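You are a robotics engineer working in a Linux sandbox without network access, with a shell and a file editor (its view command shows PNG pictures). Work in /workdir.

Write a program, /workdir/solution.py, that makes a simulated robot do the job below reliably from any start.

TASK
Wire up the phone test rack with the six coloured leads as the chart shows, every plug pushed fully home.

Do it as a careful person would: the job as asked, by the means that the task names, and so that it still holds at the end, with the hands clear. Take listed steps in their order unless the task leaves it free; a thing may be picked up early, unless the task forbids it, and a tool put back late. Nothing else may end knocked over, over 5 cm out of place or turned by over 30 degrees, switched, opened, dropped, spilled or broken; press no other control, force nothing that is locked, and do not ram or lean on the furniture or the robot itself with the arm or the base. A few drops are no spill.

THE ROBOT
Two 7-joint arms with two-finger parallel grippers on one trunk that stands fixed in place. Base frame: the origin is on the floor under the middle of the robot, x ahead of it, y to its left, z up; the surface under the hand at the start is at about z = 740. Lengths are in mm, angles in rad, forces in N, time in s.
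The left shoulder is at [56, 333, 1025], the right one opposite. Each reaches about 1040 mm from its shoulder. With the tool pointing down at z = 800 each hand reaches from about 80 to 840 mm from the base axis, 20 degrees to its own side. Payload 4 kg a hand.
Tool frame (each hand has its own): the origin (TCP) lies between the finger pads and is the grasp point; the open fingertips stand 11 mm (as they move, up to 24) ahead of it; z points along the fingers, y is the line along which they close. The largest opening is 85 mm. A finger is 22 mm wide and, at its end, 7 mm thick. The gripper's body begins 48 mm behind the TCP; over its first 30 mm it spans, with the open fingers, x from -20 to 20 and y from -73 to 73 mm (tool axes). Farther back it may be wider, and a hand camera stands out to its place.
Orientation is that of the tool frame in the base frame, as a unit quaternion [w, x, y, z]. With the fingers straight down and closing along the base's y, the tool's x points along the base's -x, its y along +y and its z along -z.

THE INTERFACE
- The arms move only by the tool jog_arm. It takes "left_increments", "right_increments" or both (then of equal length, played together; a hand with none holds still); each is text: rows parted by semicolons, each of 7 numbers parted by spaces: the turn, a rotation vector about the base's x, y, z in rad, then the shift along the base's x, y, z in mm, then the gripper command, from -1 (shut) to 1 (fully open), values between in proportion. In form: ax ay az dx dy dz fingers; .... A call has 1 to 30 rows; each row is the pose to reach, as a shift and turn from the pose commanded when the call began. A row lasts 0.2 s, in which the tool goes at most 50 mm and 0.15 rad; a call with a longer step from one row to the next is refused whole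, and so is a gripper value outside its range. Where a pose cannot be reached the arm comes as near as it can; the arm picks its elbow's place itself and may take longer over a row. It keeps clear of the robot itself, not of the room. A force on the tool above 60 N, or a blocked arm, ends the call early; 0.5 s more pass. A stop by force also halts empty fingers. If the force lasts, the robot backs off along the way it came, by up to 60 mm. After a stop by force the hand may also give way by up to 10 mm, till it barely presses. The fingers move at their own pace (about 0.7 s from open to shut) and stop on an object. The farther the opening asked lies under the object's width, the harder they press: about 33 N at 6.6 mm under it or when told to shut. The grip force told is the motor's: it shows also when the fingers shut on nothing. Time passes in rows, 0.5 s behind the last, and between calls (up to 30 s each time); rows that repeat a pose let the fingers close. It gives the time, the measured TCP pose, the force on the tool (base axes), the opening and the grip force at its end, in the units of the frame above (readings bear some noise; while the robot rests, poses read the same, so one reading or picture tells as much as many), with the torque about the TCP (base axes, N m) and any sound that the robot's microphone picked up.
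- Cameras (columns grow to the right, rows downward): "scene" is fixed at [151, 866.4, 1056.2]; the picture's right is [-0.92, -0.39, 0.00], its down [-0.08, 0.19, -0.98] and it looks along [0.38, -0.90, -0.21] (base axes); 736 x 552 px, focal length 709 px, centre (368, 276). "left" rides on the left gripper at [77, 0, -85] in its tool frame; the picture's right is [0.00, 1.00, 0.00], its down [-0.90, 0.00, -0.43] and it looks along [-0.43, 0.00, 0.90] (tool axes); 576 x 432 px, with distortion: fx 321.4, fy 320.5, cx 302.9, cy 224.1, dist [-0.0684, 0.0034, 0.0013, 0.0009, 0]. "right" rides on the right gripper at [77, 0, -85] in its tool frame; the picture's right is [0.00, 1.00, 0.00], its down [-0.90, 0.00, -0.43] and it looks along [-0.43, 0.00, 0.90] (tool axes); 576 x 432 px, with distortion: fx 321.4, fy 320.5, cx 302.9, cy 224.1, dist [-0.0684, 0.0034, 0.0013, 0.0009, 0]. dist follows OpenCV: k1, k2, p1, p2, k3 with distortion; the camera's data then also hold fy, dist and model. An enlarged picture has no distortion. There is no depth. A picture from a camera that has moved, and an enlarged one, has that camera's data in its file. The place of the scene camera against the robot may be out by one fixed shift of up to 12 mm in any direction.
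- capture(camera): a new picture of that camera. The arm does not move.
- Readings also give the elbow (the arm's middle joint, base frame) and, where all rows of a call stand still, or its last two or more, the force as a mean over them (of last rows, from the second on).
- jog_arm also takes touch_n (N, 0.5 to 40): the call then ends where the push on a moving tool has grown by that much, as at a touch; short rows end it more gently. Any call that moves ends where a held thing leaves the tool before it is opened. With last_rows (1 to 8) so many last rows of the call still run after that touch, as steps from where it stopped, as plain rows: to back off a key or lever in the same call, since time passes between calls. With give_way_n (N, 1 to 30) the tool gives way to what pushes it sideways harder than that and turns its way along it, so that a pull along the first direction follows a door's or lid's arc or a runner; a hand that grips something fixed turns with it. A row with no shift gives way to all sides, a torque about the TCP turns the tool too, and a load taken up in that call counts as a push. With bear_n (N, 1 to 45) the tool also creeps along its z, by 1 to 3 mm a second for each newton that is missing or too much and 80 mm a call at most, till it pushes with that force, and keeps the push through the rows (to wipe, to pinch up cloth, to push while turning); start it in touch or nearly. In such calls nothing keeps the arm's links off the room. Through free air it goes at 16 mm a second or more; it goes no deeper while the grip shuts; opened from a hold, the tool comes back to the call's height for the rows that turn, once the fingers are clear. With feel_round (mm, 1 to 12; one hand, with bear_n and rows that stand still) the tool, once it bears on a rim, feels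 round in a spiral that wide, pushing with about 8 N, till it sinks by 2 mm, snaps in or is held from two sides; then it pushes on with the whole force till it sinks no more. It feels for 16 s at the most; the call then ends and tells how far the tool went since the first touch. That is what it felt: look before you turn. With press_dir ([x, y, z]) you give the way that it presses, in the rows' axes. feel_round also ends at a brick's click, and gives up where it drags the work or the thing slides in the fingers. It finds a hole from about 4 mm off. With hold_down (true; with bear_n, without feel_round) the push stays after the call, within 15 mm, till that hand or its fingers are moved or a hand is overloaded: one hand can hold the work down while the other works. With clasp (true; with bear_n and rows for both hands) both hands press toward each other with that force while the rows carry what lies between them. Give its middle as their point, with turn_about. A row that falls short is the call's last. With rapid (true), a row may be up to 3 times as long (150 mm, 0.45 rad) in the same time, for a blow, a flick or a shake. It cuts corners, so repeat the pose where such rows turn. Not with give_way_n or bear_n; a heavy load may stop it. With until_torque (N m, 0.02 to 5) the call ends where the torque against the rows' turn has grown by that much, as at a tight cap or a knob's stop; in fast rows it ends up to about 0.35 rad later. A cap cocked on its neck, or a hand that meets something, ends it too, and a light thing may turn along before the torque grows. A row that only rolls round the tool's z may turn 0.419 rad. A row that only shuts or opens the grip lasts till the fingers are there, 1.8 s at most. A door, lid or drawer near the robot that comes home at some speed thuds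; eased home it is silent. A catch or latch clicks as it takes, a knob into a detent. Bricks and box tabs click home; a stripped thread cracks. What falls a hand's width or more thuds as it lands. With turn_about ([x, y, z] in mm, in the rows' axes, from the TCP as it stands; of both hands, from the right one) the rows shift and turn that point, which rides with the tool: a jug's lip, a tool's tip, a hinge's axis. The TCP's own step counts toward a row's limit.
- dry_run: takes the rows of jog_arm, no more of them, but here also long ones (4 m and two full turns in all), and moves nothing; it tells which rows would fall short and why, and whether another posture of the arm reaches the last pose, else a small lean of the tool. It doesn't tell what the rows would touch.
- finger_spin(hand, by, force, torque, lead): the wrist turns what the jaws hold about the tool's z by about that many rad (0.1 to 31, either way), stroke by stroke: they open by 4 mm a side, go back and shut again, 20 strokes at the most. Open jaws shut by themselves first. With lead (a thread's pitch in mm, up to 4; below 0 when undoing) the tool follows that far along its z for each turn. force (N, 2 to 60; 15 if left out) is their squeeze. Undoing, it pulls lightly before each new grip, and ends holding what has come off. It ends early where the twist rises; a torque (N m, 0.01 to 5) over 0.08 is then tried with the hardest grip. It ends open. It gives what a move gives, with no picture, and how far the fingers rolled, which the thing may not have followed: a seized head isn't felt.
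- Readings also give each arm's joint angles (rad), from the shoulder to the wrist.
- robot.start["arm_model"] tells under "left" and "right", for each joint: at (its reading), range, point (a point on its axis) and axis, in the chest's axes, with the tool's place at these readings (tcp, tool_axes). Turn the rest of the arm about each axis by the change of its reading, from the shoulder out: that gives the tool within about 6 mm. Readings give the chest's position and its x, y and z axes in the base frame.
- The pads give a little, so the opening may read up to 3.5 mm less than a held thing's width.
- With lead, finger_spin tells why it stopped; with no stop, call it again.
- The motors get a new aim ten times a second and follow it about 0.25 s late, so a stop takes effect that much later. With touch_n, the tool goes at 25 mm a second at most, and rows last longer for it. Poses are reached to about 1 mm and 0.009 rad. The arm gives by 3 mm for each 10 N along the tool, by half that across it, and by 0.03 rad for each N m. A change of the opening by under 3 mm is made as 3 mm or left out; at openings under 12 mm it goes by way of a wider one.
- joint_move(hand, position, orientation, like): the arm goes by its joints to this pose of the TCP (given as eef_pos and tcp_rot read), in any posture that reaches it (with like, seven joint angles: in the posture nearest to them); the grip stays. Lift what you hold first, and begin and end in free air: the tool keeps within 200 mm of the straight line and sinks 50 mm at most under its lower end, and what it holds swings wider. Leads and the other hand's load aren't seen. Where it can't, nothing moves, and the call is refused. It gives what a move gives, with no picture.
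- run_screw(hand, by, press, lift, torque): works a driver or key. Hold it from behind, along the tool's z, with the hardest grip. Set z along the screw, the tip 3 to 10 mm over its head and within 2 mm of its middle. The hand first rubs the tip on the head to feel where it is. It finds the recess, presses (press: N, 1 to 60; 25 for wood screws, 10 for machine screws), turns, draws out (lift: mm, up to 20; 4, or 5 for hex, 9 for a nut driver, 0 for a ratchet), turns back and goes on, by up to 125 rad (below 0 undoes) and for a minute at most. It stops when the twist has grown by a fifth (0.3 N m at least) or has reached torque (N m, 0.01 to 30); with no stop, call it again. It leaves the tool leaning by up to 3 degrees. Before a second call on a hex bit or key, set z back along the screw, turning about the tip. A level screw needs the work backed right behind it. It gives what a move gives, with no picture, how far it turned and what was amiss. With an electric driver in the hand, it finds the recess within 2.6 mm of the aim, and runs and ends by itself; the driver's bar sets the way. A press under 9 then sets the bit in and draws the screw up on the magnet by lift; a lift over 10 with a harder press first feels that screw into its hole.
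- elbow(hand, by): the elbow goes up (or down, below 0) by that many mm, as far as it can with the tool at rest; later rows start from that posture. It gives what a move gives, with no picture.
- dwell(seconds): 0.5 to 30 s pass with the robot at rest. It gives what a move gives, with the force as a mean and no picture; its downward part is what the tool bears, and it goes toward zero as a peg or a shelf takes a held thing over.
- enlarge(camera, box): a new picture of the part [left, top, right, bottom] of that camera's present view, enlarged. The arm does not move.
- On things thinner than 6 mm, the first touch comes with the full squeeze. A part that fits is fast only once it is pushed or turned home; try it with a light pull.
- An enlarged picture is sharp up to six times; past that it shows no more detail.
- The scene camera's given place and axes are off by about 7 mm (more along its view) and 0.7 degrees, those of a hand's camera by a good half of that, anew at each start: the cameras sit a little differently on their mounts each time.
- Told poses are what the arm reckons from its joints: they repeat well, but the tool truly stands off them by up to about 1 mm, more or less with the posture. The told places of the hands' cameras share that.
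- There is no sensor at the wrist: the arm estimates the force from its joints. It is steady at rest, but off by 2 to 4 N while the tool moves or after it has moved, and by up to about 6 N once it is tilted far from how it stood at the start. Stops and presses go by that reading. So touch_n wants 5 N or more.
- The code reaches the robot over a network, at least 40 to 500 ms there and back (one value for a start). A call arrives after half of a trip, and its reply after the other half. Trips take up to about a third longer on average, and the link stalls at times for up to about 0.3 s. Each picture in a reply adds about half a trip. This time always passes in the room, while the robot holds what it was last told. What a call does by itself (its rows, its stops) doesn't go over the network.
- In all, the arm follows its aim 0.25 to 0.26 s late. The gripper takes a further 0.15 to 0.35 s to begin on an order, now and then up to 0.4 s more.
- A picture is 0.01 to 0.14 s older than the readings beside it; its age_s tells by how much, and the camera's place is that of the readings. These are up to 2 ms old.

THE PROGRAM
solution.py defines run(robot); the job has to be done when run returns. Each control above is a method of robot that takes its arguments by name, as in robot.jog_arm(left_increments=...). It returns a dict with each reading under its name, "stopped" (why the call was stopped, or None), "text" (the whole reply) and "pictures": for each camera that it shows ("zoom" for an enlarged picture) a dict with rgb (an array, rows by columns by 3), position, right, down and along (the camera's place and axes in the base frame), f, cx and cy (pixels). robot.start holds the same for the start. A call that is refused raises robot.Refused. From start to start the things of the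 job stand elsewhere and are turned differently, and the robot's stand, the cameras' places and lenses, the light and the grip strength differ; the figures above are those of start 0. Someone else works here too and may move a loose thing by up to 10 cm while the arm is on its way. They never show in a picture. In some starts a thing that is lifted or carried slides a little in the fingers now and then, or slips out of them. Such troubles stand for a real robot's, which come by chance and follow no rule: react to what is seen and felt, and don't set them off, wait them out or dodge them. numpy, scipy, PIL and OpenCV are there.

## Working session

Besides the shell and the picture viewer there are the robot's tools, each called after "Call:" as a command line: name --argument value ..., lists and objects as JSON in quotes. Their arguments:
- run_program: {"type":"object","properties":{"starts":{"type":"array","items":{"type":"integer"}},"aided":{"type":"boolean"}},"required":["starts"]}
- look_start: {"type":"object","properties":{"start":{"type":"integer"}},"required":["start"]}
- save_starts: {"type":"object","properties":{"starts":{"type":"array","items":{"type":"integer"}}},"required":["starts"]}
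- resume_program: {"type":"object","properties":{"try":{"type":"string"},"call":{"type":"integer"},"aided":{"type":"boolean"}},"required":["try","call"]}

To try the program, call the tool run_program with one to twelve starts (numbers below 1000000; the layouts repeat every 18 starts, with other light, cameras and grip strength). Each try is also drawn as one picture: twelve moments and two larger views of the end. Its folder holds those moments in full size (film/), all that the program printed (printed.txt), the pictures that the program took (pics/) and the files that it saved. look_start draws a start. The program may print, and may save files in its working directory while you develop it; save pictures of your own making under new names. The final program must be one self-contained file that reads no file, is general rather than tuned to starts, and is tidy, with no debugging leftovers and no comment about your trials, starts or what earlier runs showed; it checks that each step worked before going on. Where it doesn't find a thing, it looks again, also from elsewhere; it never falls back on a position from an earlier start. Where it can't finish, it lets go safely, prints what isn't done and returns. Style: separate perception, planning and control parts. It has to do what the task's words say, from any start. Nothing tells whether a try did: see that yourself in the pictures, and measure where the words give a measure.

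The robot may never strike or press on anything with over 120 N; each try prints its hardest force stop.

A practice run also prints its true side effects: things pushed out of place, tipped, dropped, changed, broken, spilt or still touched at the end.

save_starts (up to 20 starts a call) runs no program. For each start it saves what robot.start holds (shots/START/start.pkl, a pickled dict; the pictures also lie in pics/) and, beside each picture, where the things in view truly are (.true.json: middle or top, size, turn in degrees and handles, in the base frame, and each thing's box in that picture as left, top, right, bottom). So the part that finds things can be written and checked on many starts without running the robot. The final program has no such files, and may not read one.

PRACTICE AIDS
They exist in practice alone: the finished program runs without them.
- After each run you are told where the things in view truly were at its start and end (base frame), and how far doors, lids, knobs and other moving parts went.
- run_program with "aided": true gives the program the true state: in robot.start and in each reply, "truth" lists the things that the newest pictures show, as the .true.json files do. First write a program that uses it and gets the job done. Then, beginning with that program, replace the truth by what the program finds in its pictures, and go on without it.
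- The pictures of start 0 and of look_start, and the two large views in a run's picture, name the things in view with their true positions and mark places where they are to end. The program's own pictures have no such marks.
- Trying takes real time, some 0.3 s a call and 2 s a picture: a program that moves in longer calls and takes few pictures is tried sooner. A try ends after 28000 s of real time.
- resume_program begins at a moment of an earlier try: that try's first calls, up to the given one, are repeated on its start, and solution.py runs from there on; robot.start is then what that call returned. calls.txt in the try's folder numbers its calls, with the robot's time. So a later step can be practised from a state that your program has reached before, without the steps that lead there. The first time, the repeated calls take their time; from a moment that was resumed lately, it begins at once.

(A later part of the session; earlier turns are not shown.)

```bash
cd /workdir && cat src/p_control.py
```

```text
# ======================================================================================
# Control
# ======================================================================================

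class Rig:
    """The robot, its latest readings and its two hands."""

    def __init__(self, robot):
        self.robot = robot
        self.readings = robot.start
        self.snapped = False
        self.hands = {name: Hand(self, name) for name in ("left", "right")}

    def call(self, control, **arguments):
        self.readings = getattr(self.robot, control)(**arguments)
        self.snapped |= "snap" in str(self.readings.get("heard"))
        trace(self, control, arguments)  #dbg
        if self.readings.get("heard") or (self.readings["stopped"] and "as was asked" not in self.readings["stopped"]): say("  !", self.readings.get("heard"), str(self.readings["stopped"])[:150])  #dbg
        return self.readings


class Hand:
    """One arm with its gripper and camera."""

    def __init__(self, rig, name):
        self.rig, self.name = rig, name
        self.asked_opening = FULL_OPENING
        self.mount = np.zeros(6)
        self.rack = None
        self.lens = View(rig.robot.start["pictures"][name])
        self.camera_seat = self.pose.inverse() @ self.lens.told

    def reading(self, key):
        return np.array(self.rig.readings[f"{self.name}_{key}"], float)

    @property
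    def pose(self):
        w, x, y, z = self.reading("tcp_rot")
        return Pose(self.reading("eef_pos"), Rotation.from_quat([x, y, z, w]).as_matrix())

    @property
    def opening(self):
        return float(self.reading("grip_width"))

    @property
    def height(self):
        """How far the fingertips are above the bench."""
        return self.pose([0, 0, fingertip_reach(self.opening)])[2] - BENCH_Z

    def play(self, rows, **options):
        """Plays rows of (turn, shift) with the opening last asked."""
        fingers = np.clip(2 * self.asked_opening / FULL_OPENING - 1, -1, 1)
        text = ";".join(" ".join(f"{value:.4f}" for value in (*row, fingers)) for row in rows)
        return self.rig.call("jog_arm", **{self.name + "_increments": text}, **options)

    def move(self, *path, step=35.0, opening=None, **options):
        """Goes through the poses on straight lines. Returns why it didn't get there, or None."""
        if opening is not None:
            self.asked_opening = opening
        poses, last = [], self.pose
        for goal in path:
            shift, turn = goal.p - last.p, rotvec(goal.R @ last.R.T)
            count = int(max(1, np.ceil(np.linalg.norm(shift) / step), np.ceil(np.linalg.norm(turn) / 0.1)))
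            poses += [between(last, goal, k / count) for k in range(1, count + 1)]
            last = goal
        if "touch_n" not in options:
            poses.append(last)
        for first in range(0, len(poses), 30):
            start = self.pose
            rows = [np.r_[rotvec(pose.R @ start.R.T), pose.p - start.p] for pose in poses[first:first + 30]]
            stopped = self.play(rows, **options)["stopped"]
            if stopped:
                return stopped
        return "fell short" if np.linalg.norm(self.pose.p - last.p) > 8 else None

    def grip(self, opening):
        self.asked_opening = opening
        self.play([np.zeros(6)] * 3)

    def look(self, points=None):
        """A picture from this hand, enlarged to the part that shows the given points."""
        width, height = self.lens.rgb.shape[1::-1]
        low, high = np.zeros(2), np.array([width, height], float)
        if points is not None:
            uv = self.lens.project(np.reshape(points, (-1, 3)), (self.pose @ self.camera_seat).nudged(self.mount))
            half = high * np.clip((np.ptp(uv, axis=0) / high).max(), 1 / 6, 1) / 2
            middle = np.clip((uv.min(axis=0) + uv.max(axis=0)) / 2, half, high - half)
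            low, high = middle - half, middle + half
        reply = self.rig.robot.enlarge(camera=self.name, box=[int(round(value)) for value in (*low, *high)])
        view = View(reply["pictures"]["zoom"], self.mount)
        view.tool, view.opening = view.told @ self.camera_seat.inverse(), self.opening
        view.hand = self  #dbg
        return view

    def go(self, place, lean=LEAN, **options):
        """Takes the TCP straight to a place in the rack's frame."""
        return self.move(self.rack @ Pose(np.array(place, float), tool_axes(np.eye(3), lean)), **options)


PARKING = {"left": 345.0, "right": -320.0}
CALIBRATION_SPOTS = {"left": (45.0, 300.0), "right": (-100.0, -290.0)}


def set_posture(hand):
    """Turns the wrist over while it is stretched out, so that the hand can turn far both ways with the elbow up."""
    x, y, z, w = Rotation.from_matrix(tool_axes(np.eye(3), 0.7)).as_quat()
    place = [510.0, float(np.copysign(280, SHOULDERS[hand.name][1])), 1015.0]
    for wrist in ([0.6, 0.27, 2.4], [0.6 - np.pi, -0.27, 2.4 - np.pi]):
        with suppress(hand.rig.robot.Refused):
            hand.rig.call("joint_move", hand=hand.name, position=place, orientation=[w, x, y, z],
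                          like=[-0.3, 0.05, -0.5, 2.2, *wrist])


def tuck_elbow(hand):
    """Raises an elbow that has swung out beyond the rack's end."""
    elbow, shoulder = np.abs(hand.rack.inverse()([hand.reading("elbow"), SHOULDERS[hand.name]])[:, 1])
    if elbow > max(440, shoulder + 50):
        with suppress(hand.rig.robot.Refused):
            hand.rig.call("elbow", hand=hand.name, by=60)


def park(hand):
    hand.go([0, PARKING[hand.name], 170], lean=0.0)


def locate_rack(hands):
    """The rack's rough pose from the first pictures, else from further ones, or None."""
    views = [hand.lens for hand in hands]
    for side, lean in ((200, 0.3), (260, 0.6), (160, 0.0)):
        rack = find_rack(views)
        if rack is not None:
            return rack
        for hand in reversed(hands):
            place = np.array([470, np.copysign(side, SHOULDERS[hand.name][1]), 1060])
            hand.move(Pose(place, tool_axes(np.eye(3), lean)))
            views.append(hand.look())
    return find_rack(views)


def sight_fingertips(hand, along):
    """Sightings of the fingertips that held against two different backgrounds, or none."""
    earlier = []
    hand.go([-85, along, 110], opening=50.0)
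    for back, shift in ((-85, 0), (-85, 17), (-110, -25), (-140, 0), (-85, -40), (-170, 30), (-200, 0)):
        hand.go([back, along + shift, 20])
        view = hand.look(hand.pose([finger_corner(side, 76.0) + [0, 0, 5] for side in (-1, 1)]))
        corners = find_finger_corners(view)
        if corners is None:
            continue
        if any(all(np.linalg.norm(corners[side] - other[side]) < 2 for side in corners) for other in earlier):
            return [(view, uv, finger_corner(side, view.opening), False) for side, uv in corners.items()]
        earlier.append(corners)
    return []


def calibrate(hand, aside):
    """Finds how the hand's camera sits and where this arm reckons the rack to be. Returns whether it did.
    aside shifts the places that it looks from."""
    inner, outer = np.add(CALIBRATION_SPOTS[hand.name], aside)
    sightings = sight_fingertips(hand, inner)
    if not sightings:
        return False
    hand.asked_opening = FULL_OPENING
    reach, sockets_seen = (25, 30), 0
    for back, along, up, half in ((-110, inner, 110, 110), (-45, inner, 65, 80), (-45, outer, 65, 85)):
        hand.go([back, along, up])
        view = hand.look(hand.rack([[0, along - half, 0], [0, along + half, 0]]))
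        for name in SOCKETS:
            place = find_socket(view, hand.rack, name, socket_place(name), reach)
            if place is not None:
                sightings.append((view, view.project(hand.rack(place)), socket_place(name), True))
                sockets_seen += 1
        hand.mount, hand.rack, miss = fit_mount_and_rack(sightings, hand.rack, hand.mount)
        if sockets_seen >= 2:
            reach = (8, 8)
    say(hand.name, "calibrated", len(sightings), round(miss, 2), hand.rack.p, hand.mount[:3])  #dbg
    return sockets_seen >= 5 and miss < 1.0


def look_down(hand, place, half_width):
    """A picture from above a place (rack frame)."""
    hand.move(hand.rack @ plan_look_down(hand, place), opening=FULL_OPENING)
    return hand.look(hand.rack([np.add(place, [0, side * half_width, 0]) for side in (-1, 1)]))


CARRY_HEIGHT = 85.0     # of a carried plug above the bench: clear of the cords that hang from the rack
SNAG_FORCE = 12.0       # moves among the cords stop at this force


def surroundings(pose):
    """Points that frame a plug of this pose for a close picture."""
    return pose([[x, y, 0] for x in (-42, 16) for y in (-24, 24)])


def rise(hand):
    """Lifts the hand straight up till the fingertips are clear of all cords."""
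    hand.move(hand.pose.shifted(UP * max(0.0, CARRY_HEIGHT - hand.height)), step=20)


def hover(hand, plug, approach):
    """Goes to where the approach to a plug begins. Returns whether it got there."""
    pose = hand.rack @ grasp_for(plug, approach.lean, approach.turned).shifted(approach.offset + UP * 62)
    if hand.move(pose.shifted(UP * 45), opening=45.0):
        return False
    tuck_elbow(hand)
    return not hand.move(pose)


def look_closely(hand, plug):
    """Measures a plug on the bench under the hand. Returns it, or None if it isn't there."""
    thought = hand.rack @ plug.pose
    view = hand.look(surroundings(thought))
    seen = max((fit_plug(view, Plug(plug.colour, socket_kind(name), thought), LYING) for name in CHART[plug.colour]),
               key=lambda plug: plug.match)
    keep(view, "near", seen)  #dbg
    say(" near", round(seen.match, 2), desc(thought.inverse() @ seen.pose))  #dbg
    seen.pose = hand.rack.inverse() @ seen.pose
    return seen if seen.match > 0.4 else None


def take(hand, plug, approach):
    """Comes down on a plug and shuts the fingers. Returns the plug's pose in the tool's frame and how far above
    the planned height the fingertips landed."""
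    grasp = hand.rack @ grasp_for(plug, approach.lean, approach.turned)
    over, offset = grasp.shifted(UP * (plug.kind.height + 2)), hand.rack.R @ approach.offset
    hand.grip(plug.kind.width + JAW_SLACK)
    if not hand.move(over.shifted(offset), over, step=12, touch_n=SNAG_FORCE):
        hand.move(over)
        hand.move(grasp, step=4, touch_n=6)
        if plug.kind == CORD and hand.pose.p[2] - grasp.p[2] < 3:      # a cord is caught only right on the bench
            hand.move(grasp.shifted(-TIP_CLEARANCE * UP))
        hand.grip(0.0)
    held = hand.pose.inverse() @ hand.rack @ plug.pose
    square = grasp.inverse() @ hand.rack @ Pose(plug.pose.p, heading(plug.pose.yaw, plug.pose.pitch))
    say(" take", hand.opening, hand.pose.p - grasp.p, hand.reading("ft_force"), hand.reading("joint angles"), hand.reading("elbow") - hand.rack.p)  #dbg
    return Pose(held.p * [1, 0, 1], square.R), hand.pose.p[2] - grasp.p[2]


def holds(hand, kind):
    return abs(hand.opening - kind.width) < 1.5


def withdraw(hand, approach):
    """Lifts the hand from the bench the way it came."""
    low = hand.pose.shifted(UP * 10)
    if approach.offset.any():
        hand.move(low, low.shifted(hand.rack.R @ approach.offset), step=12, touch_n=SNAG_FORCE)
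    rise(hand)


def lay_down(hand, held, kind, rest, lift):
    """Carries a held plug to a pose on the bench, lift above it, and lets it go; short of it, if something snags."""
    goal = (hand.rack @ rest @ held.inverse()).shifted(UP * 1.0)
    start = hand.pose.shifted(UP * max(0.0, goal.p[2] + lift - hand.pose.p[2]))
    if hand.move(start, goal.shifted(UP * lift), step=15, touch_n=SNAG_FORCE):
        hand.move(between(hand.pose, start, 0.3), step=10)
        goal = hand.pose.shifted(UP * (goal.p[2] - hand.pose.p[2]))
    hand.move(goal.shifted(UP * 8), step=15, touch_n=SNAG_FORCE)
    hand.move(goal, step=4, touch_n=6)
    hand.grip(kind.width + 10)
    rise(hand)


def present(hand, held, name):
    """Brings a held plug before its socket and measures both in one picture. Returns the plug's pose in the
    tool's frame and the socket's pose, or None if the plug is gone from the fingers or has slid too far."""
    colour, kind, place = socket_colour(name), socket_kind(name), socket_place(name)
    before = hand.rack @ Pose(place + [-36, 0, 0], np.eye(3)) @ held.inverse()
    above = before.shifted(UP * (CARRY_HEIGHT - SOCKET_HEIGHT))
    if hand.move(above, step=20) or hand.move(before, step=5, touch_n=SNAG_FORCE) or not holds(hand, kind):
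        return None
    hand.move(before)
    thought = hand.pose @ held
    view = hand.look(np.vstack([surroundings(thought), hand.rack(place + [0, 0, 10])]))
    seen = fit_plug(view, Plug(colour, kind, thought), GRIPPED, gripped=True)
    keep(view, "held", seen)  #dbg
    found = find_socket(view, hand.rack, name, place, (3, 3))
    say(" held", round(seen.match, 2), desc(thought.inverse() @ seen.pose), hand.opening, "socket", None if found is None else found - place)  #dbg
    if seen.match > 0.45:
        held = view.tool.inverse() @ seen.pose
    socket = Pose(place if found is None else found, np.eye(3))
    return (held, hand.rack @ socket) if can_push(socket @ held.inverse(), kind) else None


PUSH_STEPS = (17, 21, 25, 29, 33, 38, 45)
SIDE_YIELD = 0.1        # mm by which a push gives way to each newton from the side


class Push:
    """A straight push into the rack. The arm sags under load, which would jam a plug, so each step also sets the
    hand back on its line: the tool's pose, free along the socket's axis, in which the plug stands straight."""

    def __init__(self, hand, line):
        self.hand, self.line, self.inward = hand, line, hand.rack.R[:, 0]
        self.tip = np.array([0, 0, fingertip_reach(hand.opening)])
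        self.corrections = np.zeros(6)

    @property
    def travel(self):
        """How far the fingertips are past their place in the line's pose."""
        return (self.hand.pose(self.tip) - self.line(self.tip)) @ self.inward

    def bear(self, force, row, **options):
        self.corrections += row
        self.hand.play([row] * 4, bear_n=force, press_dir=self.inward.tolist(), **options)
        say("  push", force, self.hand.rig.snapped, round(self.travel, 1), self.hand.rack.R.T @ (self.hand.pose(self.tip) - self.line(self.tip)), np.degrees(rotvec(self.hand.pose.R @ self.line.R.T)), self.hand.reading("ft_force"))  #dbg

    def press(self, force):
        pose = self.hand.pose
        turn = rotvec(self.line.R @ pose.R.T)
        astray = self.line(self.tip) - pose(self.tip) + SIDE_YIELD * self.hand.reading("ft_force")
        shift = astray - self.inward * (astray @ self.inward) - np.cross(turn, pose.R @ self.tip)
        self.bear(force, np.r_[turn, shift])

    def ease(self):
        self.bear(3, -self.corrections)

    def drive_home(self):
        """Pushes harder step by step till the plug has snapped in and bottomed, or the fingers slide,
        then takes the load off."""
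        for force in PUSH_STEPS:
            if self.travel > 3.0 or self.hand.rig.snapped and (self.travel > 0.2 or force > 25):
                break
            self.press(force)
        self.ease()


def insert(hand, held, socket, kind, feel):
    """Sets a held plug into its socket and pushes it home; with feel, it feels for the mouth if it meets the rim.
    Returns whether the plug's nose went in."""
    def tool_at(gap):
        return socket.nudged([-gap, 0, 0, 0, 0, 0]) @ held.inverse()

    def entered():
        return hand.rig.snapped or push.travel + kind.nose[0] > 1.1

    hand.rig.snapped = False
    push = Push(hand, tool_at(0.0))
    hand.move(tool_at(kind.nose[0] + 6), step=12)
    hand.move(tool_at(kind.nose[0] + 3))
    say("  before", desc(socket.inverse() @ hand.pose @ held))  #dbg
    hand.move(tool_at(0.0), step=2, touch_n=8)
    say("  touch", desc(socket.inverse() @ hand.pose @ held), round(push.travel + kind.nose[0], 1))  #dbg
    push.press(12)
    if not entered() and push.travel + kind.nose[0] > -2.0:
        push.press(16)
        if feel and not entered():
            push.bear(14, np.zeros(6), feel_round=2.5)
            astray = (socket.inverse() @ hand.pose @ held).p * [0, 1, 1]
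            if np.linalg.norm(astray) > 3.5 and not hand.rig.snapped:
                return False
            socket = socket.nudged([*astray, 0, 0, 0])
            push = Push(hand, tool_at(0.0))
    if not entered():
        push.ease()
        return False
    push.drive_home()
    return True


def back_off(hand):
    hand.move(hand.pose.shifted(-22 * hand.rack.R[:, 0]), step=10)
    rise(hand)


def let_go(hand, kind):
    hand.grip(kind.width + 12)
    hand.move(hand.pose.shifted(-2 * hand.rack.R[:, 0] + UP * 20), step=10)
    rise(hand)


def push_from_behind(hand, name, gap):
    """Shuts the fingers round the sleeve of a plug that stands out by gap, and pushes on the back of its body."""
    axes = tool_axes(np.eye(3), 0.0)
    tip = socket_place(name) + [-BODY_LENGTH - FINGER_WIDTH / 2, 0, -8]
    line = hand.rack @ Pose(tip - fingertip_reach(6.0) * axes[:, 2], axes)
    grasp = line.shifted(-(gap + 1.5) * hand.rack.R[:, 0])
    hand.move(grasp.shifted(UP * 90), grasp.shifted(UP * 25), opening=16.0)
    if not hand.move(grasp, step=4, touch_n=8):
        hand.grip(0.0)
        hand.rig.snapped = False
        push = Push(hand, line)
        push.press(12)
        push.drive_home()
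    let_go(hand, socket_kind(name))


def retire(hand):
    """Sets down whatever the hand still holds and takes the hand clear of the work."""
    if hand.asked_opening == 0 and hand.opening > 1:
        hand.move(hand.pose.shifted(UP * (4 - hand.height)), step=5, touch_n=6)
        hand.grip(hand.opening + 10)
    rise(hand)
    park(hand)
```

```bash
cd /workdir && cat src/d_rack.py dev.py shim.py ex2.py ex3.py build.py ed.py off.py
```

```text
# ======================================================================================
# Perception: the rack
# ======================================================================================

def rack_marks():
    """Patches by which the rack is known from afar: (colour, height, outlines with their weights)."""
    def top(name, grow):
        left, right, depth, _ = DEVICES[name]
        return np.array([(-grow, left + grow), (depth + grow, left + grow),
                         (depth + grow, right - grow), (-grow, right - grow)], float)

    marks = [("orange", DEVICES["meter"][3], [(top("meter", 14), -1.0), (top("meter", 0), 1.0)])]
    for colour in ("blue", "red"):
        name = colour + " phone"
        marks.append((colour, DEVICES[name][3], [(top(name, 12), -0.7), (top(name, 1), 2.0), (top(name, -7), -0.7),
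                                                 (top(name, -20), 0.0)]))
    return marks


def find_rack(views):
    """The rack's rough pose from the orange meter and the two phone cases, or None."""
    cell = 2.0
    xs, ys = np.arange(300, 1000, cell), np.arange(-700, 700, cell)
    grid = np.stack(np.meshgrid(xs, ys, indexing="ij"), -1)
    layers = []
    for colour, height, outlines in rack_marks():
        points = np.dstack([grid, np.full(grid.shape[:2], BENCH_Z + SOCKET_HEIGHT + height)])
        layer = np.zeros(grid.shape[:2], np.float32)
        for view in views:
            strength, seen = view.warp(points, hue_strength(view.rgb / bench_grey(view.rgb), colour))
            layer = np.maximum(layer, strength * seen)
        layers.append((layer, outlines))
    best, reach = (0.0, None), 200
    for yaw in np.radians(np.arange(-20, 20.1, 1.0)):
        scores = []
        for layer, outlines in layers:
            kernel = np.zeros((2 * reach + 1, 2 * reach + 1), np.float32)
            for outline, weight in outlines:
                corners = (outline @ heading(yaw)[:2, :2].T / cell + reach)[:, ::-1]
                cv2.fillConvexPoly(kernel, np.round(corners * 16).astype(np.int32), weight, shift=4)
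            scores.append(cv2.filter2D(layer, -1, kernel / kernel[kernel > 0].sum(), borderType=cv2.BORDER_CONSTANT))
        total = np.sum(scores, axis=0) * (np.min(scores, axis=0) > 0.08)
        i, j = np.unravel_index(total.argmax(), total.shape)
        if total[i, j] > best[0]:
            best = (total[i, j], Pose(np.array([xs[i], ys[j], BENCH_Z + SOCKET_HEIGHT]), heading(yaw)))
    return best[1] if best[0] > 0.8 else None


def socket_fit(view, rack, place, kind, reach, cell):
    """How well (0 to 1) a dark mouth in a light rim on a plain face explains the picture, for each offset
    of up to reach (sideways, upwards) from place in the rack's front plane."""
    half = np.array(kind.mouth) / 2
    size = np.ceil((half + RIM_WIDTH + 1.6) / cell).astype(int)
    y, z = np.meshgrid(np.arange(-size[0], size[0] + 1) * cell, np.arange(-size[1], size[1] + 1) * cell)
    outside = np.hypot(y, z) - half[0] if kind.round else np.maximum(np.abs(y) - half[0], np.abs(z) - half[1])
    count = size + np.round(np.array(reach) / cell).astype(int)
    y, z = np.meshgrid(np.arange(-count[0], count[0] + 1) * cell, np.arange(-count[1], count[1] + 1) * cell)
    points = rack(place + np.stack([0 * y, y, z], -1))
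    patch, seen = view.warp(points)
    pixels = view.project(points[count[1]:count[1] + 2, count[0]:count[0] + 2])
    blur = 0.8 / np.linalg.norm([pixels[0, 1] - pixels[0, 0], pixels[1, 0] - pixels[0, 0]], axis=1)
    mouth, framed = (cv2.GaussianBlur(ramp(outside - edge, cell / 2, -cell / 2), (0, 0), blur[0], sigmaY=blur[1])
                     for edge in (0.0, RIM_WIDTH))
    basis, scales = np.linalg.qr(np.stack([np.ones(mouth.size), framed.ravel(), mouth.ravel()], 1))
    basis = (basis * np.sign(np.diag(scales))).T.reshape(3, *mouth.shape).astype(np.float32)
    explained = spread = darkness = 0.0
    for channel in cv2.split(patch - patch.mean(axis=(0, 1))):
        level, frame, hole = (cv2.matchTemplate(channel, part, cv2.TM_CCORR) for part in basis)
        explained = explained + frame ** 2 + hole ** 2
        spread = spread + cv2.matchTemplate(channel ** 2, np.ones_like(basis[0]), cv2.TM_CCORR) - level ** 2
        darkness = darkness - hole
    whole = cv2.matchTemplate(seen.astype(np.float32), np.ones_like(basis[0]), cv2.TM_CCORR) > mouth.size - 0.5
    return explained / (spread + 6.0 * mouth.size) * whole * (darkness > 1.5 * np.sqrt(mouth.size))


def peak_offset(response, cell):
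    """The offset of a response's peak from its middle, as (columns, rows), to a fraction of a cell."""
    i, j = np.unravel_index(response[1:-1, 1:-1].argmax(), np.subtract(response.shape, 2))
    near = response[i:i + 3, j:j + 3]
    fine = [(line[0] - line[2]) / (2 * min(line[0] - 2 * line[1] + line[2], -1e-9)) for line in (near[1], near[:, 1])]
    return (np.array([j + 1, i + 1]) + np.clip(fine, -1, 1) - (np.array(response.shape[::-1]) - 1) / 2) * cell


def find_socket(view, rack, name, place, reach):
    """Where the picture shows the socket in the rack's front plane (rack frame), or None."""
    kind = socket_kind(name)
    if not view.inside(view.project(rack(place)), -100):
        return None
    for cell, span in ((0.25, reach), (0.08, (0.5, 0.5))):
        fit = socket_fit(view, rack, place, kind, span, cell)
        if fit.max() < 0.65:
            return None
        place = place + np.r_[0.0, peak_offset(fit, cell)]
    return place


def find_finger_corners(view):
    """Pixel places of the two fingertips' outer corners against the lighter bench, or None."""
    cell, scores = 0.1, {}
    y, z = np.meshgrid(np.arange(-70, 71) * cell, np.arange(-60, 61) * cell)

    def edge_filter(along, across, depth):
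        band = (abs(along) < 1) & (abs(across) < depth)
        inside, outside = band & (across < 0), band & (across > 0)
        return (outside / outside.sum() - inside / inside.sum()).astype(np.float32)

    edges = [edge_filter(y + back, z, 1.0) for back in (1.5, 3.5, 5.5)]
    edges += [edge_filter(z + back, y, 0.5) for back in (2, 4)]
    y, z = np.meshgrid(np.arange(-250, 251) * cell, np.arange(-330, 331) * cell)
    for side in (-1, 1):
        patch, _ = view.warp(view.tool(finger_corner(side, view.opening) + np.stack([0 * y, y, z], -1)))
        brightness = np.log(patch.mean(axis=2) + 10)
        steps = np.array([cv2.matchTemplate(brightness, edge[:, ::side].copy(), cv2.TM_CCORR) for edge in edges])
        scores[side] = steps.mean(axis=0) * (steps.min(axis=0) > 0.12)
    near = np.ones((61, 181), np.uint8)     # the camera's offset shifts both corners nearly alike
    paired = {side: scores[side] * cv2.dilate(scores[-side], near) for side in scores}
    if min(score.max() for score in paired.values()) == 0:
        return None
    corners = {side: finger_corner(side, view.opening) + np.r_[0, peak_offset(paired[side], cell)] for side in paired}
    return {side: view.project(view.tool(corner)) for side, corner in corners.items()}


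def fit_mount_and_rack(sightings, rack, mount):
    """The camera's true seat and the rack's pose that agree best with what was seen.

    A sighting is (view, pixel place, point, in_rack): a socket in the rack's frame, or a fingertip in the tool's.
    Returns the mount, the rack and the largest miss in mm.
    """
    def moved(x):
        return rack.nudged([*x[6:9], 0, 0, x[9]])

    def misses(x):
        found, rows = moved(x), []
        for view, uv, point, in_rack in sightings:
            camera, place = view.told.nudged(x[:6]), (found if in_rack else view.tool)(point)
            rows.append((view.project(place, camera) - uv) / view.focal * np.linalg.norm(place - camera.p))
        return np.ravel(rows)

    def cost(x):
        return np.r_[misses(x) / 0.15, x[:3] / 5, x[3:6] / 0.008, (moved(x).p[2] - BENCH_Z - SOCKET_HEIGHT) / 1.0,
                     x[6:8] / 30, x[9] / 0.03]

    x = least_squares(cost, np.r_[mount, np.zeros(4)], loss="soft_l1", f_scale=2.0, x_scale="jac").x
    return x[:6], moved(x), np.abs(misses(x)).max()

import pickle
np.set_printoptions(suppress=True,precision=2,linewidth=200,legacy='1.25')
OUT=open('dbg.txt','w'); LOG=[]
def say(*a): print(*a,file=OUT,flush=True)
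def keep(v,kind,p=None):
    h=v.hand; LOG.append(dict(hand=h.name,kind=kind,pic=v.picture,mount=h.mount,w=v.opening,rack=(h.rack.p,h.rack.R),plug=p and (p.colour,[k for k in KINDS if KINDS[k]==p.kind][0],p.pose.p,p.pose.R,p.match)))
    say('  #',len(LOG)-1,kind)
def desc(P): return f"{P.p.round(1)} rpy {np.degrees(Rotation.from_matrix(P.R).as_euler('xyz')).round(1)}"
TR=open('trace.txt','w')
def trace(rig,control,a):
    h=rig.hands[a.get('hand') or ('left' if 'left_increments' in a else 'right')]; P=h.rack.inverse()@h.pose if h.rack else h.pose
    e=h.rack.inverse()(h.reading('elbow')) if h.rack else h.reading('elbow')
    print(round(rig.readings['time_s']),f"#{len(LOG)}",h.name[0],control[:5],P.p.round(),'z',P.R[:,2],'yaw',round(np.degrees(np.arctan2(-P.R[0,1],P.R[1,1]))),h.reading('joint angles'),e.round(),round(h.opening,1),h.reading('ft_force').round(),str(rig.readings['stopped'] or '')[:90],file=TR,flush=True)
_run=run
def run(robot):
    try: _run(robot)
    finally: pickle.dump(LOG,open('log.pkl','wb'))
# practice only: take up a job in the middle of an earlier try
def resumed(robot,plugged,hand):
    pics={n:robot.capture(camera=n)['pictures'][n] for n in ('left','right')}
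    r=dict(robot.dwell(seconds=0.5)); r['pictures']=pics
    class Proxy:
        start=r
        def __getattr__(self,k): return getattr(robot,k)
    job=Job(Proxy()); job.plugged=set(plugged)
    for n,h in job.rig.hands.items():
        h.mount=np.array(CAL[n][0]); h.rack=Pose(np.array(CAL[n][1]),np.array(CAL[n][2])); h.asked_opening=h.opening if h.opening>22 else 0.0
    job.hand=job.rig.hands[hand]
    return job
def but(*names): return [n for n in SOCKETS if n not in names]
# practice only: let plugs go on purpose at random points of the carry
_present=present
RNG=np.random.default_rng(5); DROPPED=set()
def present(hand,held,name):
    global RNG
    if not DROPPED: RNG=np.random.default_rng(int(abs(hand.mount[0])*1e4)); DROPPED.add(0)
    if name not in DROPPED and RNG.random()<0.55:
        DROPPED.add(name)
        before = hand.rack @ Pose(socket_place(name) + [-36, 0, 0], np.eye(3)) @ held.inverse()
        above = before.shifted(UP * (CARRY_HEIGHT - SOCKET_HEIGHT)); s=RNG.choice([0,0.3,0.6,1.0]); a=hand.pose
        hand.move(Pose(a.p+s*(above.p-a.p),rot(s*rotvec(above.R@a.R.T))@a.R),step=20)
        say(' * DROP',s)
        hand.grip(30.0); hand.grip(0.0)
        return None
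    DROPPED.add(name)
    return _present(hand,held,name)
def _run(robot):
    job=resumed(robot,but('blue phone'),'left'); hand=job.hand
    job.scan(-103,204); plug,socket=job.next_step(); scan=job.scan(-103,204); plug,socket=job.next_step()
    a=plan_approach(hand,scan,plug,job.plugged,socket); say(desc(plug.pose),a)
    for lean in (0.3,0.22,0.15,0.08,0.0,-0.15):
        g=hand.rack@grasp_for(plug,lean).shifted(a.offset); rows=[np.r_[rotvec(g.R@hand.pose.R.T),g.p+UP*h-hand.pose.p,0] for h in (107,62,0)]
        r=robot.dry_run(left_increments=';'.join(' '.join(f'{v:.3f}' for v in row) for row in rows)); say(lean,g([0,0,-310]),{k:v for k,v in r.items() if not k.startswith(('left_','right_','chest'))})
    say(hover(hand,plug,a), hand.rig.readings['text'])
import glob,sys,re
src=''.join(open(f).read() for f in sorted(glob.glob('/workdir/src/*.py')))
clean=''.join(l for l in src.splitlines(True) if '#dbg' not in l)
open('/workdir/lib.py','w').write(clean)
if len(sys.argv)>1:
    out=src+'\n\n'+''.join(open(f).read() for f in sys.argv[1:])
else: out=clean
open('/workdir/solution.py','w').write(out)
def sub(f,a,b):
    s=open(f).read(); assert s.count(a)==1,(f,a,s.count(a)); open(f,'w').write(s.replace(a,b))
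P='src/p_control.py'; J='src/r_job.py'; M='src/m_planning.py'; L='src/e_leads.py'; R='src/d_rack.py'; B='src/b_model.py'; V='src/c_views.py'
# offline: scans of the saved pictures of a try
import json,types
from viz import *
def load(run,i,hand,cal,w=85):
    d=f'runs/{run}/pics/{i:03d}_zoom'; pic=json.load(open(d+'.json')); pic['rgb']=cv2.imread(d+'.png')[...,::-1]
    ns={}; exec(open(cal).read(),ns); c=ns['CAL'][hand]
    rack=Pose(np.array(c[1]),np.array(c[2]))
    return mkview(dict(pic=pic,mount=np.array(c[0]),w=w)),rack,types.SimpleNamespace(rack=rack,name=hand)
def but(*names): return [n for n in SOCKETS if n not in names]
np.set_printoptions(suppress=True,precision=1)
```

```bash
cd /workdir && cat post.py fk.py; ls runs | tail -30; python post.py 022 025 | tail -40
```

```text
import glob,re,sys,numpy as np
np.set_printoptions(suppress=True,precision=2,linewidth=200)
def rows(f):
    for l in open(f):
        b=re.findall(r'\[(.*?)\]',l); w=l.split()
        yield int(w[0]),w[2],w[3],np.array(b[0].split(),float),int(re.search(r'yaw (\S+)',l)[1]),np.array(b[2].split(),float),np.array(b[3].split(),float),l
if __name__=='__main__':
  for a in sys.argv[1:]:
    for f in sorted(glob.glob(f'runs/{a}*/trace.txt')):
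        R=[r for r in rows(f) if r[0]>45]; s=f.split('/')[1]
        for h in 'lr':
            J=np.array([r[5] for r in R if r[1]==h]); E=np.array([r[6] for r in R if r[1]==h])
            s+=f" | {h} j3 {J[:,2].min():.1f} {J[:,2].max():.1f} j6 {np.abs(J[:,5]).max():.1f} j7 {J[:,6].min():.1f} {J[:,6].max():.1f} ez {E[:,2].min():.0f}"
        print(s,sum('reach' in r[7] for r in R))
import pickle,numpy as np
from scipy.spatial.transform import Rotation as Ro
S=pickle.load(open('/workdir/shots/0/start.pkl','rb'))
def fk(h,q):
    m=S['arm_model'][h]; R=np.eye(3); t=np.zeros(3); pts=[]
    for a,p,ax,v in zip(m['at'],m['point'],m['axis'],q):
        p=np.array(p); pts.append(R@p+t); r=Ro.from_rotvec(np.array(ax)*(v-a)).as_matrix()
        t=R@(p-r@p)+t; R=R@r
    o=np.array([0,0,1024.7])
    return R@np.array(m['tcp'])+t+o, R@np.array(m['tool_axes']).T, np.array(pts)+o
025_start164
025_start166
025_start168
025_start169
025_start171
026_start1008
026_start10089
026_start11098
026_start12107
026_start2017
026_start3026
026_start4035
026_start5044
026_start6053
026_start7062
026_start8071
026_start9080
027_start4035
027_start5044
027_start8071
028_start5044
029_start5044
030_start5044
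031_start5044
032_start5044
033_start5044
034_start5044
035_start5044
036_start5044
037_start4035
022_start126 | l j3 -0.8 -0.2 j6 1.7 j7 -2.0 -0.1 ez 466 | r j3 -0.8 1.9 j6 2.0 j7 -3.1 -0.6 ez 232 0
022_start128 | l j3 -0.9 1.6 j6 1.9 j7 -3.1 -0.4 ez 420 | r j3 -1.1 0.6 j6 1.5 j7 -2.4 -0.3 ez 520 0
022_start129 | l j3 -1.0 0.5 j6 1.5 j7 -2.5 -0.5 ez 520 | r j3 -1.1 0.6 j6 1.6 j7 -2.0 -0.2 ez 484 0
022_start132 | l j3 -0.8 0.0 j6 1.7 j7 -2.0 -0.3 ez 470 | r j3 -1.0 -0.0 j6 1.7 j7 -2.0 -0.2 ez 468 0
022_start133 | l j3 -0.9 0.2 j6 1.7 j7 -2.1 -0.2 ez 478 | r j3 -1.2 0.0 j6 1.7 j7 -1.9 0.7 ez 465 0
022_start134 | l j3 -1.0 0.3 j6 1.6 j7 -2.2 -0.2 ez 480 | r j3 -0.8 0.1 j6 1.7 j7 -1.7 0.1 ez 460 0
022_start135 | l j3 -0.8 -0.0 j6 1.6 j7 -2.5 -0.3 ez 472 | r j3 -1.1 -0.1 j6 1.7 j7 -1.7 0.3 ez 466 0
022_start136 | l j3 -0.9 -0.2 j6 1.7 j7 -2.4 -0.4 ez 454 | r j3 -0.8 1.9 j6 2.0 j7 -3.1 -0.1 ez 239 0
022_start137 | l j3 -1.2 -0.0 j6 1.6 j7 -2.3 0.6 ez 465 | r j3 -0.9 0.3 j6 1.7 j7 -2.2 0.4 ez 470 0
022_start138 | l j3 -0.9 -0.1 j6 1.7 j7 -2.2 0.1 ez 465 | r j3 -0.9 0.3 j6 1.7 j7 -1.9 -0.2 ez 462 0
022_start140 | l j3 -0.8 -0.2 j6 1.7 j7 -1.6 0.1 ez 448 | r j3 -1.2 0.1 j6 1.6 j7 -1.4 0.8 ez 471 0
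022_start141 | l j3 -0.8 -0.1 j6 1.7 j7 -2.0 -0.3 ez 459 | r j3 -1.0 0.3 j6 1.7 j7 -1.8 0.7 ez 461 0
025_start159 | l j3 -0.8 -0.1 j6 1.7 j7 -2.2 -0.3 ez 460 | r j3 -1.2 0.3 j6 1.7 j7 -1.8 0.7 ez 459 0
025_start164 | l j3 -0.9 1.9 j6 2.0 j7 -3.1 -0.4 ez 299 | r j3 -0.9 2.0 j6 2.0 j7 -3.1 -0.4 ez 199 0
025_start166 | l j3 -0.9 0.4 j6 1.7 j7 -1.9 0.3 ez 465 | r j3 -1.0 -0.1 j6 1.7 j7 -1.4 0.6 ez 464 0
025_start168 | l j3 -0.9 -0.0 j6 1.7 j7 -2.0 -0.3 ez 463 | r j3 -1.0 -0.0 j6 1.7 j7 -2.0 -0.2 ez 471 0
025_start169 | l j3 -1.3 0.4 j6 1.7 j7 -2.2 0.6 ez 463 | r j3 -1.2 0.2 j6 1.7 j7 -1.6 1.0 ez 466 0
025_start171 | l j3 -1.1 0.2 j6 1.6 j7 -2.3 0.8 ez 480 | r j3 -1.0 0.7 j6 1.7 j7 -2.0 -0.1 ez 454 0
```

```bash
cd /workdir && cat shots/*/pics/000_scene.true.json 2>/dev/null | head -c 2500; ls shots | head -30; cat odd.py brief.py gaps.py
```

```text
{"time_s": 0.0, "things": [{"name": "black lead", "centre": [426.0, 354.0, 742.0], "corners": [[353.0, 360.0, 742.0], [361.0, 329.0, 742.0], [516.0, 342.0, 745.0], [508.0, 393.0, 745.0]], "top_z": 745.0, "box": [196, 460, 385, 514]}, {"name": "black barrel plug", "centre": [527.0, 396.0, 745.0], "size": [11.0, 11.0, 42.0], "yaw": -81.0, "tilt": 90, "foot_top_z": [740.0, 751.0], "box": [152, 477, 198, 493]}, {"name": "black barrel plug", "centre": [535.0, 345.0, 745.0], "size": [11.0, 11.0, 42.0], "yaw": -81.0, "tilt": 90, "foot_top_z": [740.0, 751.0], "box": [181, 451, 223, 466]}, {"name": "blue lead", "centre": [410.0, 207.0, 742.0], "corners": [[342.0, 207.0, 742.0], [354.0, 169.0, 742.0], [500.0, 204.0, 744.0], [487.0, 255.0, 744.0]], "top_z": 744.0, "box": [293, 411, 449, 443]}, {"name": "blue slim plug", "centre": [504.0, 259.0, 744.0], "size": [12.0, 8.0, 40.0], "yaw": -75.0, "tilt": 90, "foot_top_z": [740.0, 748.0], "box":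 [256, 425, 294, 437]}, {"name": "blue wide plug", "centre": [519.0, 209.0, 744.0], "size": [16.0, 9.0, 42.0], "yaw": -75.0, "tilt": 90, "foot_top_z": [740.0, 749.0], "box": [267, 404, 305, 418]}, {"name": "red lead", "centre": [368.0, 120.0, 742.0], "corners": [[300.0, 133.0, 742.0], [300.0, 93.0, 742.0], [456.0, 101.0, 744.0], [452.0, 152.0, 744.0]], "top_z": 744.0, "box": [362, 385, 509, 420]}, {"name": "red slim plug", "centre": [470.0, 154.0, 744.0], "size": [12.0, 8.0, 40.0], "yaw": -86.0, "tilt": 90, "foot_top_z": [740.0, 748.0], "box": [330, 395, 363, 406]}, {"name": "red wide plug", "centre": [475.0, 102.0, 744.0], "size": [16.0, 9.0, 42.0], "yaw": -86.0, "tilt": 90, "foot_top_z": [740.0, 749.0], "box": [342, 379, 376, 391]}, {"name": "white lead", "centre": [379.0, 4.0, 742.0], "corners": [[306.0, -1.0, 742.0], [318.0, -31.0, 742.0], [469.0, 6.0, 744.0], [454.0, 54.0, 744.0]], "top_z": 744.0, "box": [392, 362, 519, 382]}, {"name": "white wide plug", "centre": [472.0, 60.0, 744.0], "size": [16.0, 9.0, 42.0], "yaw": -71.0, "tilt": 90, "foot_top_z": [740.0, 749.0], "box": [358, 369, 392, 380]}, {"name": "white slim plug", "centre": [487.0, 11.0, 744.0], "size": [12.0, 8.0, 40.0], "yaw": -75.0, "tilt": 90, "foot_top_z": [740.0, 748.0], "box": [364, 358, 394, 366]}, {"name": "yellow lead", "centre": [388.0, -67.0, 742.0], "corners": [[323.0, -47.0, 742.0], [325.0, -91.0, 742.0], [476.0, -90.0, 744.0], [474.0, -38.0, 744.0]], "top_z": 744.0, "box": [402, 342, 519, 367]}, {"name": "yellow wide plug", "centre": [493.0, -38.0, 7440
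1
10
11
12
13
14
15
16
17
2
3
4
5
6
7
8
9
# only the unusual picks of runs
import sys,re,subprocess,glob,os
ds=[os.path.basename(d) for a in sys.argv[1:] for d in sorted(glob.glob(f'runs/{a}*'))]
for l in subprocess.run(['python','brief.py',*ds],capture_output=True,text=True).stdout.splitlines():
    if l.startswith('=='): print(l); continue
    if 'calibrated' in l:
        if l.count('calibrated')!=2 or max(float(x) for x in re.findall(r'calibrated \d+ (\S+)',l))>0.6: print(l)
        continue
    odd='SNAP' not in l or re.search(r'!|FEEL|ASIDE|TUG|NOAPP|SNAP@(33|38|45)',l) or l.count('SNAP')>1
    h=re.search(r' h(\d\S+)',l)
    if h and float(h[1])<0.5 and 'hub 12' not in l: odd=True
    marks=[m for m in re.findall(r'\[\d+ [a-zA-Z0-9 ]+? (\d\.\d+) (\S+)\]',l) if float(m[0])<0.6 or float(m[1])<-1.2]
    if odd or marks: print(l.replace(' .',''))
import sys,re
for d in sys.argv[1:]:
    print('==',d); line=''; last=None
    for l in open(f'runs/{d}/dbg.txt'):
        l=l.rstrip()
        if re.match(r'^(black|blue|red|white|yellow|green) ',l):
            print(line); line=re.sub(r'\s+',' ',l.replace('rpy','').replace('False','').replace('True','CROWD'))
        elif 'Approach' in l:
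            m=re.search(r'lean=(\S+), turned=(\w+), offset=array\(\[(.*)\]\), direct=(\w+)',l); o=[int(float(x)) for x in m[3].split(',')][:2]
            line+=f" |{'' if m[1]=='0.3' else ' lean'+m[1]}{' T' if m[2]=='True' else ''}{' off'+str(o) if any(o) else ''}{'' if m[4]=='True' else ' INDIRECT'}"
        elif l.strip()=='None': line+=' |NOAPPROACH'
        elif l.startswith('  #'): last=l.split()[1]; line+=(f' s{last}' if 'survey' in l else '')
        elif l.startswith(' near'): line+=f' n{last}:'+l.split()[1]
        elif l.startswith(' take'): line+=' t'+l.split()[1]+'/'+re.search(r'\[(.*?)\]',l)[1].split()[2]
        elif l.startswith(' held'): line+=' h'+l.split()[1]+(' NOSOCK' if 'None' in l else '')
        elif l.startswith('  touch'): line+=' e'+l.split()[-1]
        elif l.startswith('  push'):
            w=l.split()
            if w[1]=='3': line+=f" {'SNAP' if w[2]=='True' else 'nosnap'}@{f}({w[3]})"
            elif w[1]=='14': line+=' FEEL'
            f=w[1]
        elif l.startswith('  !') and 'snap None' not in l: line+=' !'+re.sub(r'stopped in row \d+ \(\w+ hand\):','',l[4:])[:50]
        elif l.startswith(' aside'): line+=' ASIDE'+re.sub(r'\s+',' ',l[6:])
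        elif l.startswith(' seated'):
            m=re.match(r' seated (.*) (\S+) \[\s*(\S+)',l.split('rpy')[0]); line+=f' [{last} {m[1]} {m[2]} {m[3]}]' if float(m[2])<0.7 or abs(float(m[3]))>0.8 else ' .'
        elif 'calibrated' in l: line+=' '+' '.join(l.split()[:4])
        elif l.startswith(' *'): line+=re.sub(r'\s+',' ',l)
    print(line)
import glob,re,sys,numpy as np
np.set_printoptions(suppress=True,precision=2,linewidth=200)
rows=[]
for f in sorted(g for a in sys.argv[1:] for g in glob.glob(f'runs/{a}*/dbg.txt')):
    cur=None; snaps={}; seats={}; first=None
    for l in open(f):
        m=re.match(r'^(black|blue|red|white|yellow|green) (.*?) [01]\.\d+ (True|False)',l)
        if m: cur=m[2]; first=None
        if l.startswith(' held'):
            v=[float(x) for x in re.findall(r'-?\d+\.\d*',l.split('socket')[0])]
            if max(abs(v[1]),abs(v[3]))>1.5 or max(map(abs,v[4:7]))>4: print('slide',f[5:17],cur,v)
        if l.startswith('  push'):
            w=l.split()
            if w[2]=='True' and first is None: first=(float(w[1]),float(w[3]))
            if w[1]=='3' and first: snaps[cur]=(*first,F,float(w[3]))
            F=float(w[1])
        m=re.match(r' seated (.*) (\S+) \[\s*(\S+)',l.split('rpy')[0])
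        if m and float(m[2])>0.55: seats[m[1]]=float(m[3])
    for k in snaps:
        if k in seats: rows.append((f[14:17],k,*snaps[k],seats[k]))
print([r for r in rows if r[-1]<-0.7 or r[3]<-0.6])
print(np.percentile([r[-1] for r in rows],[0,5,50,95,100]))
```

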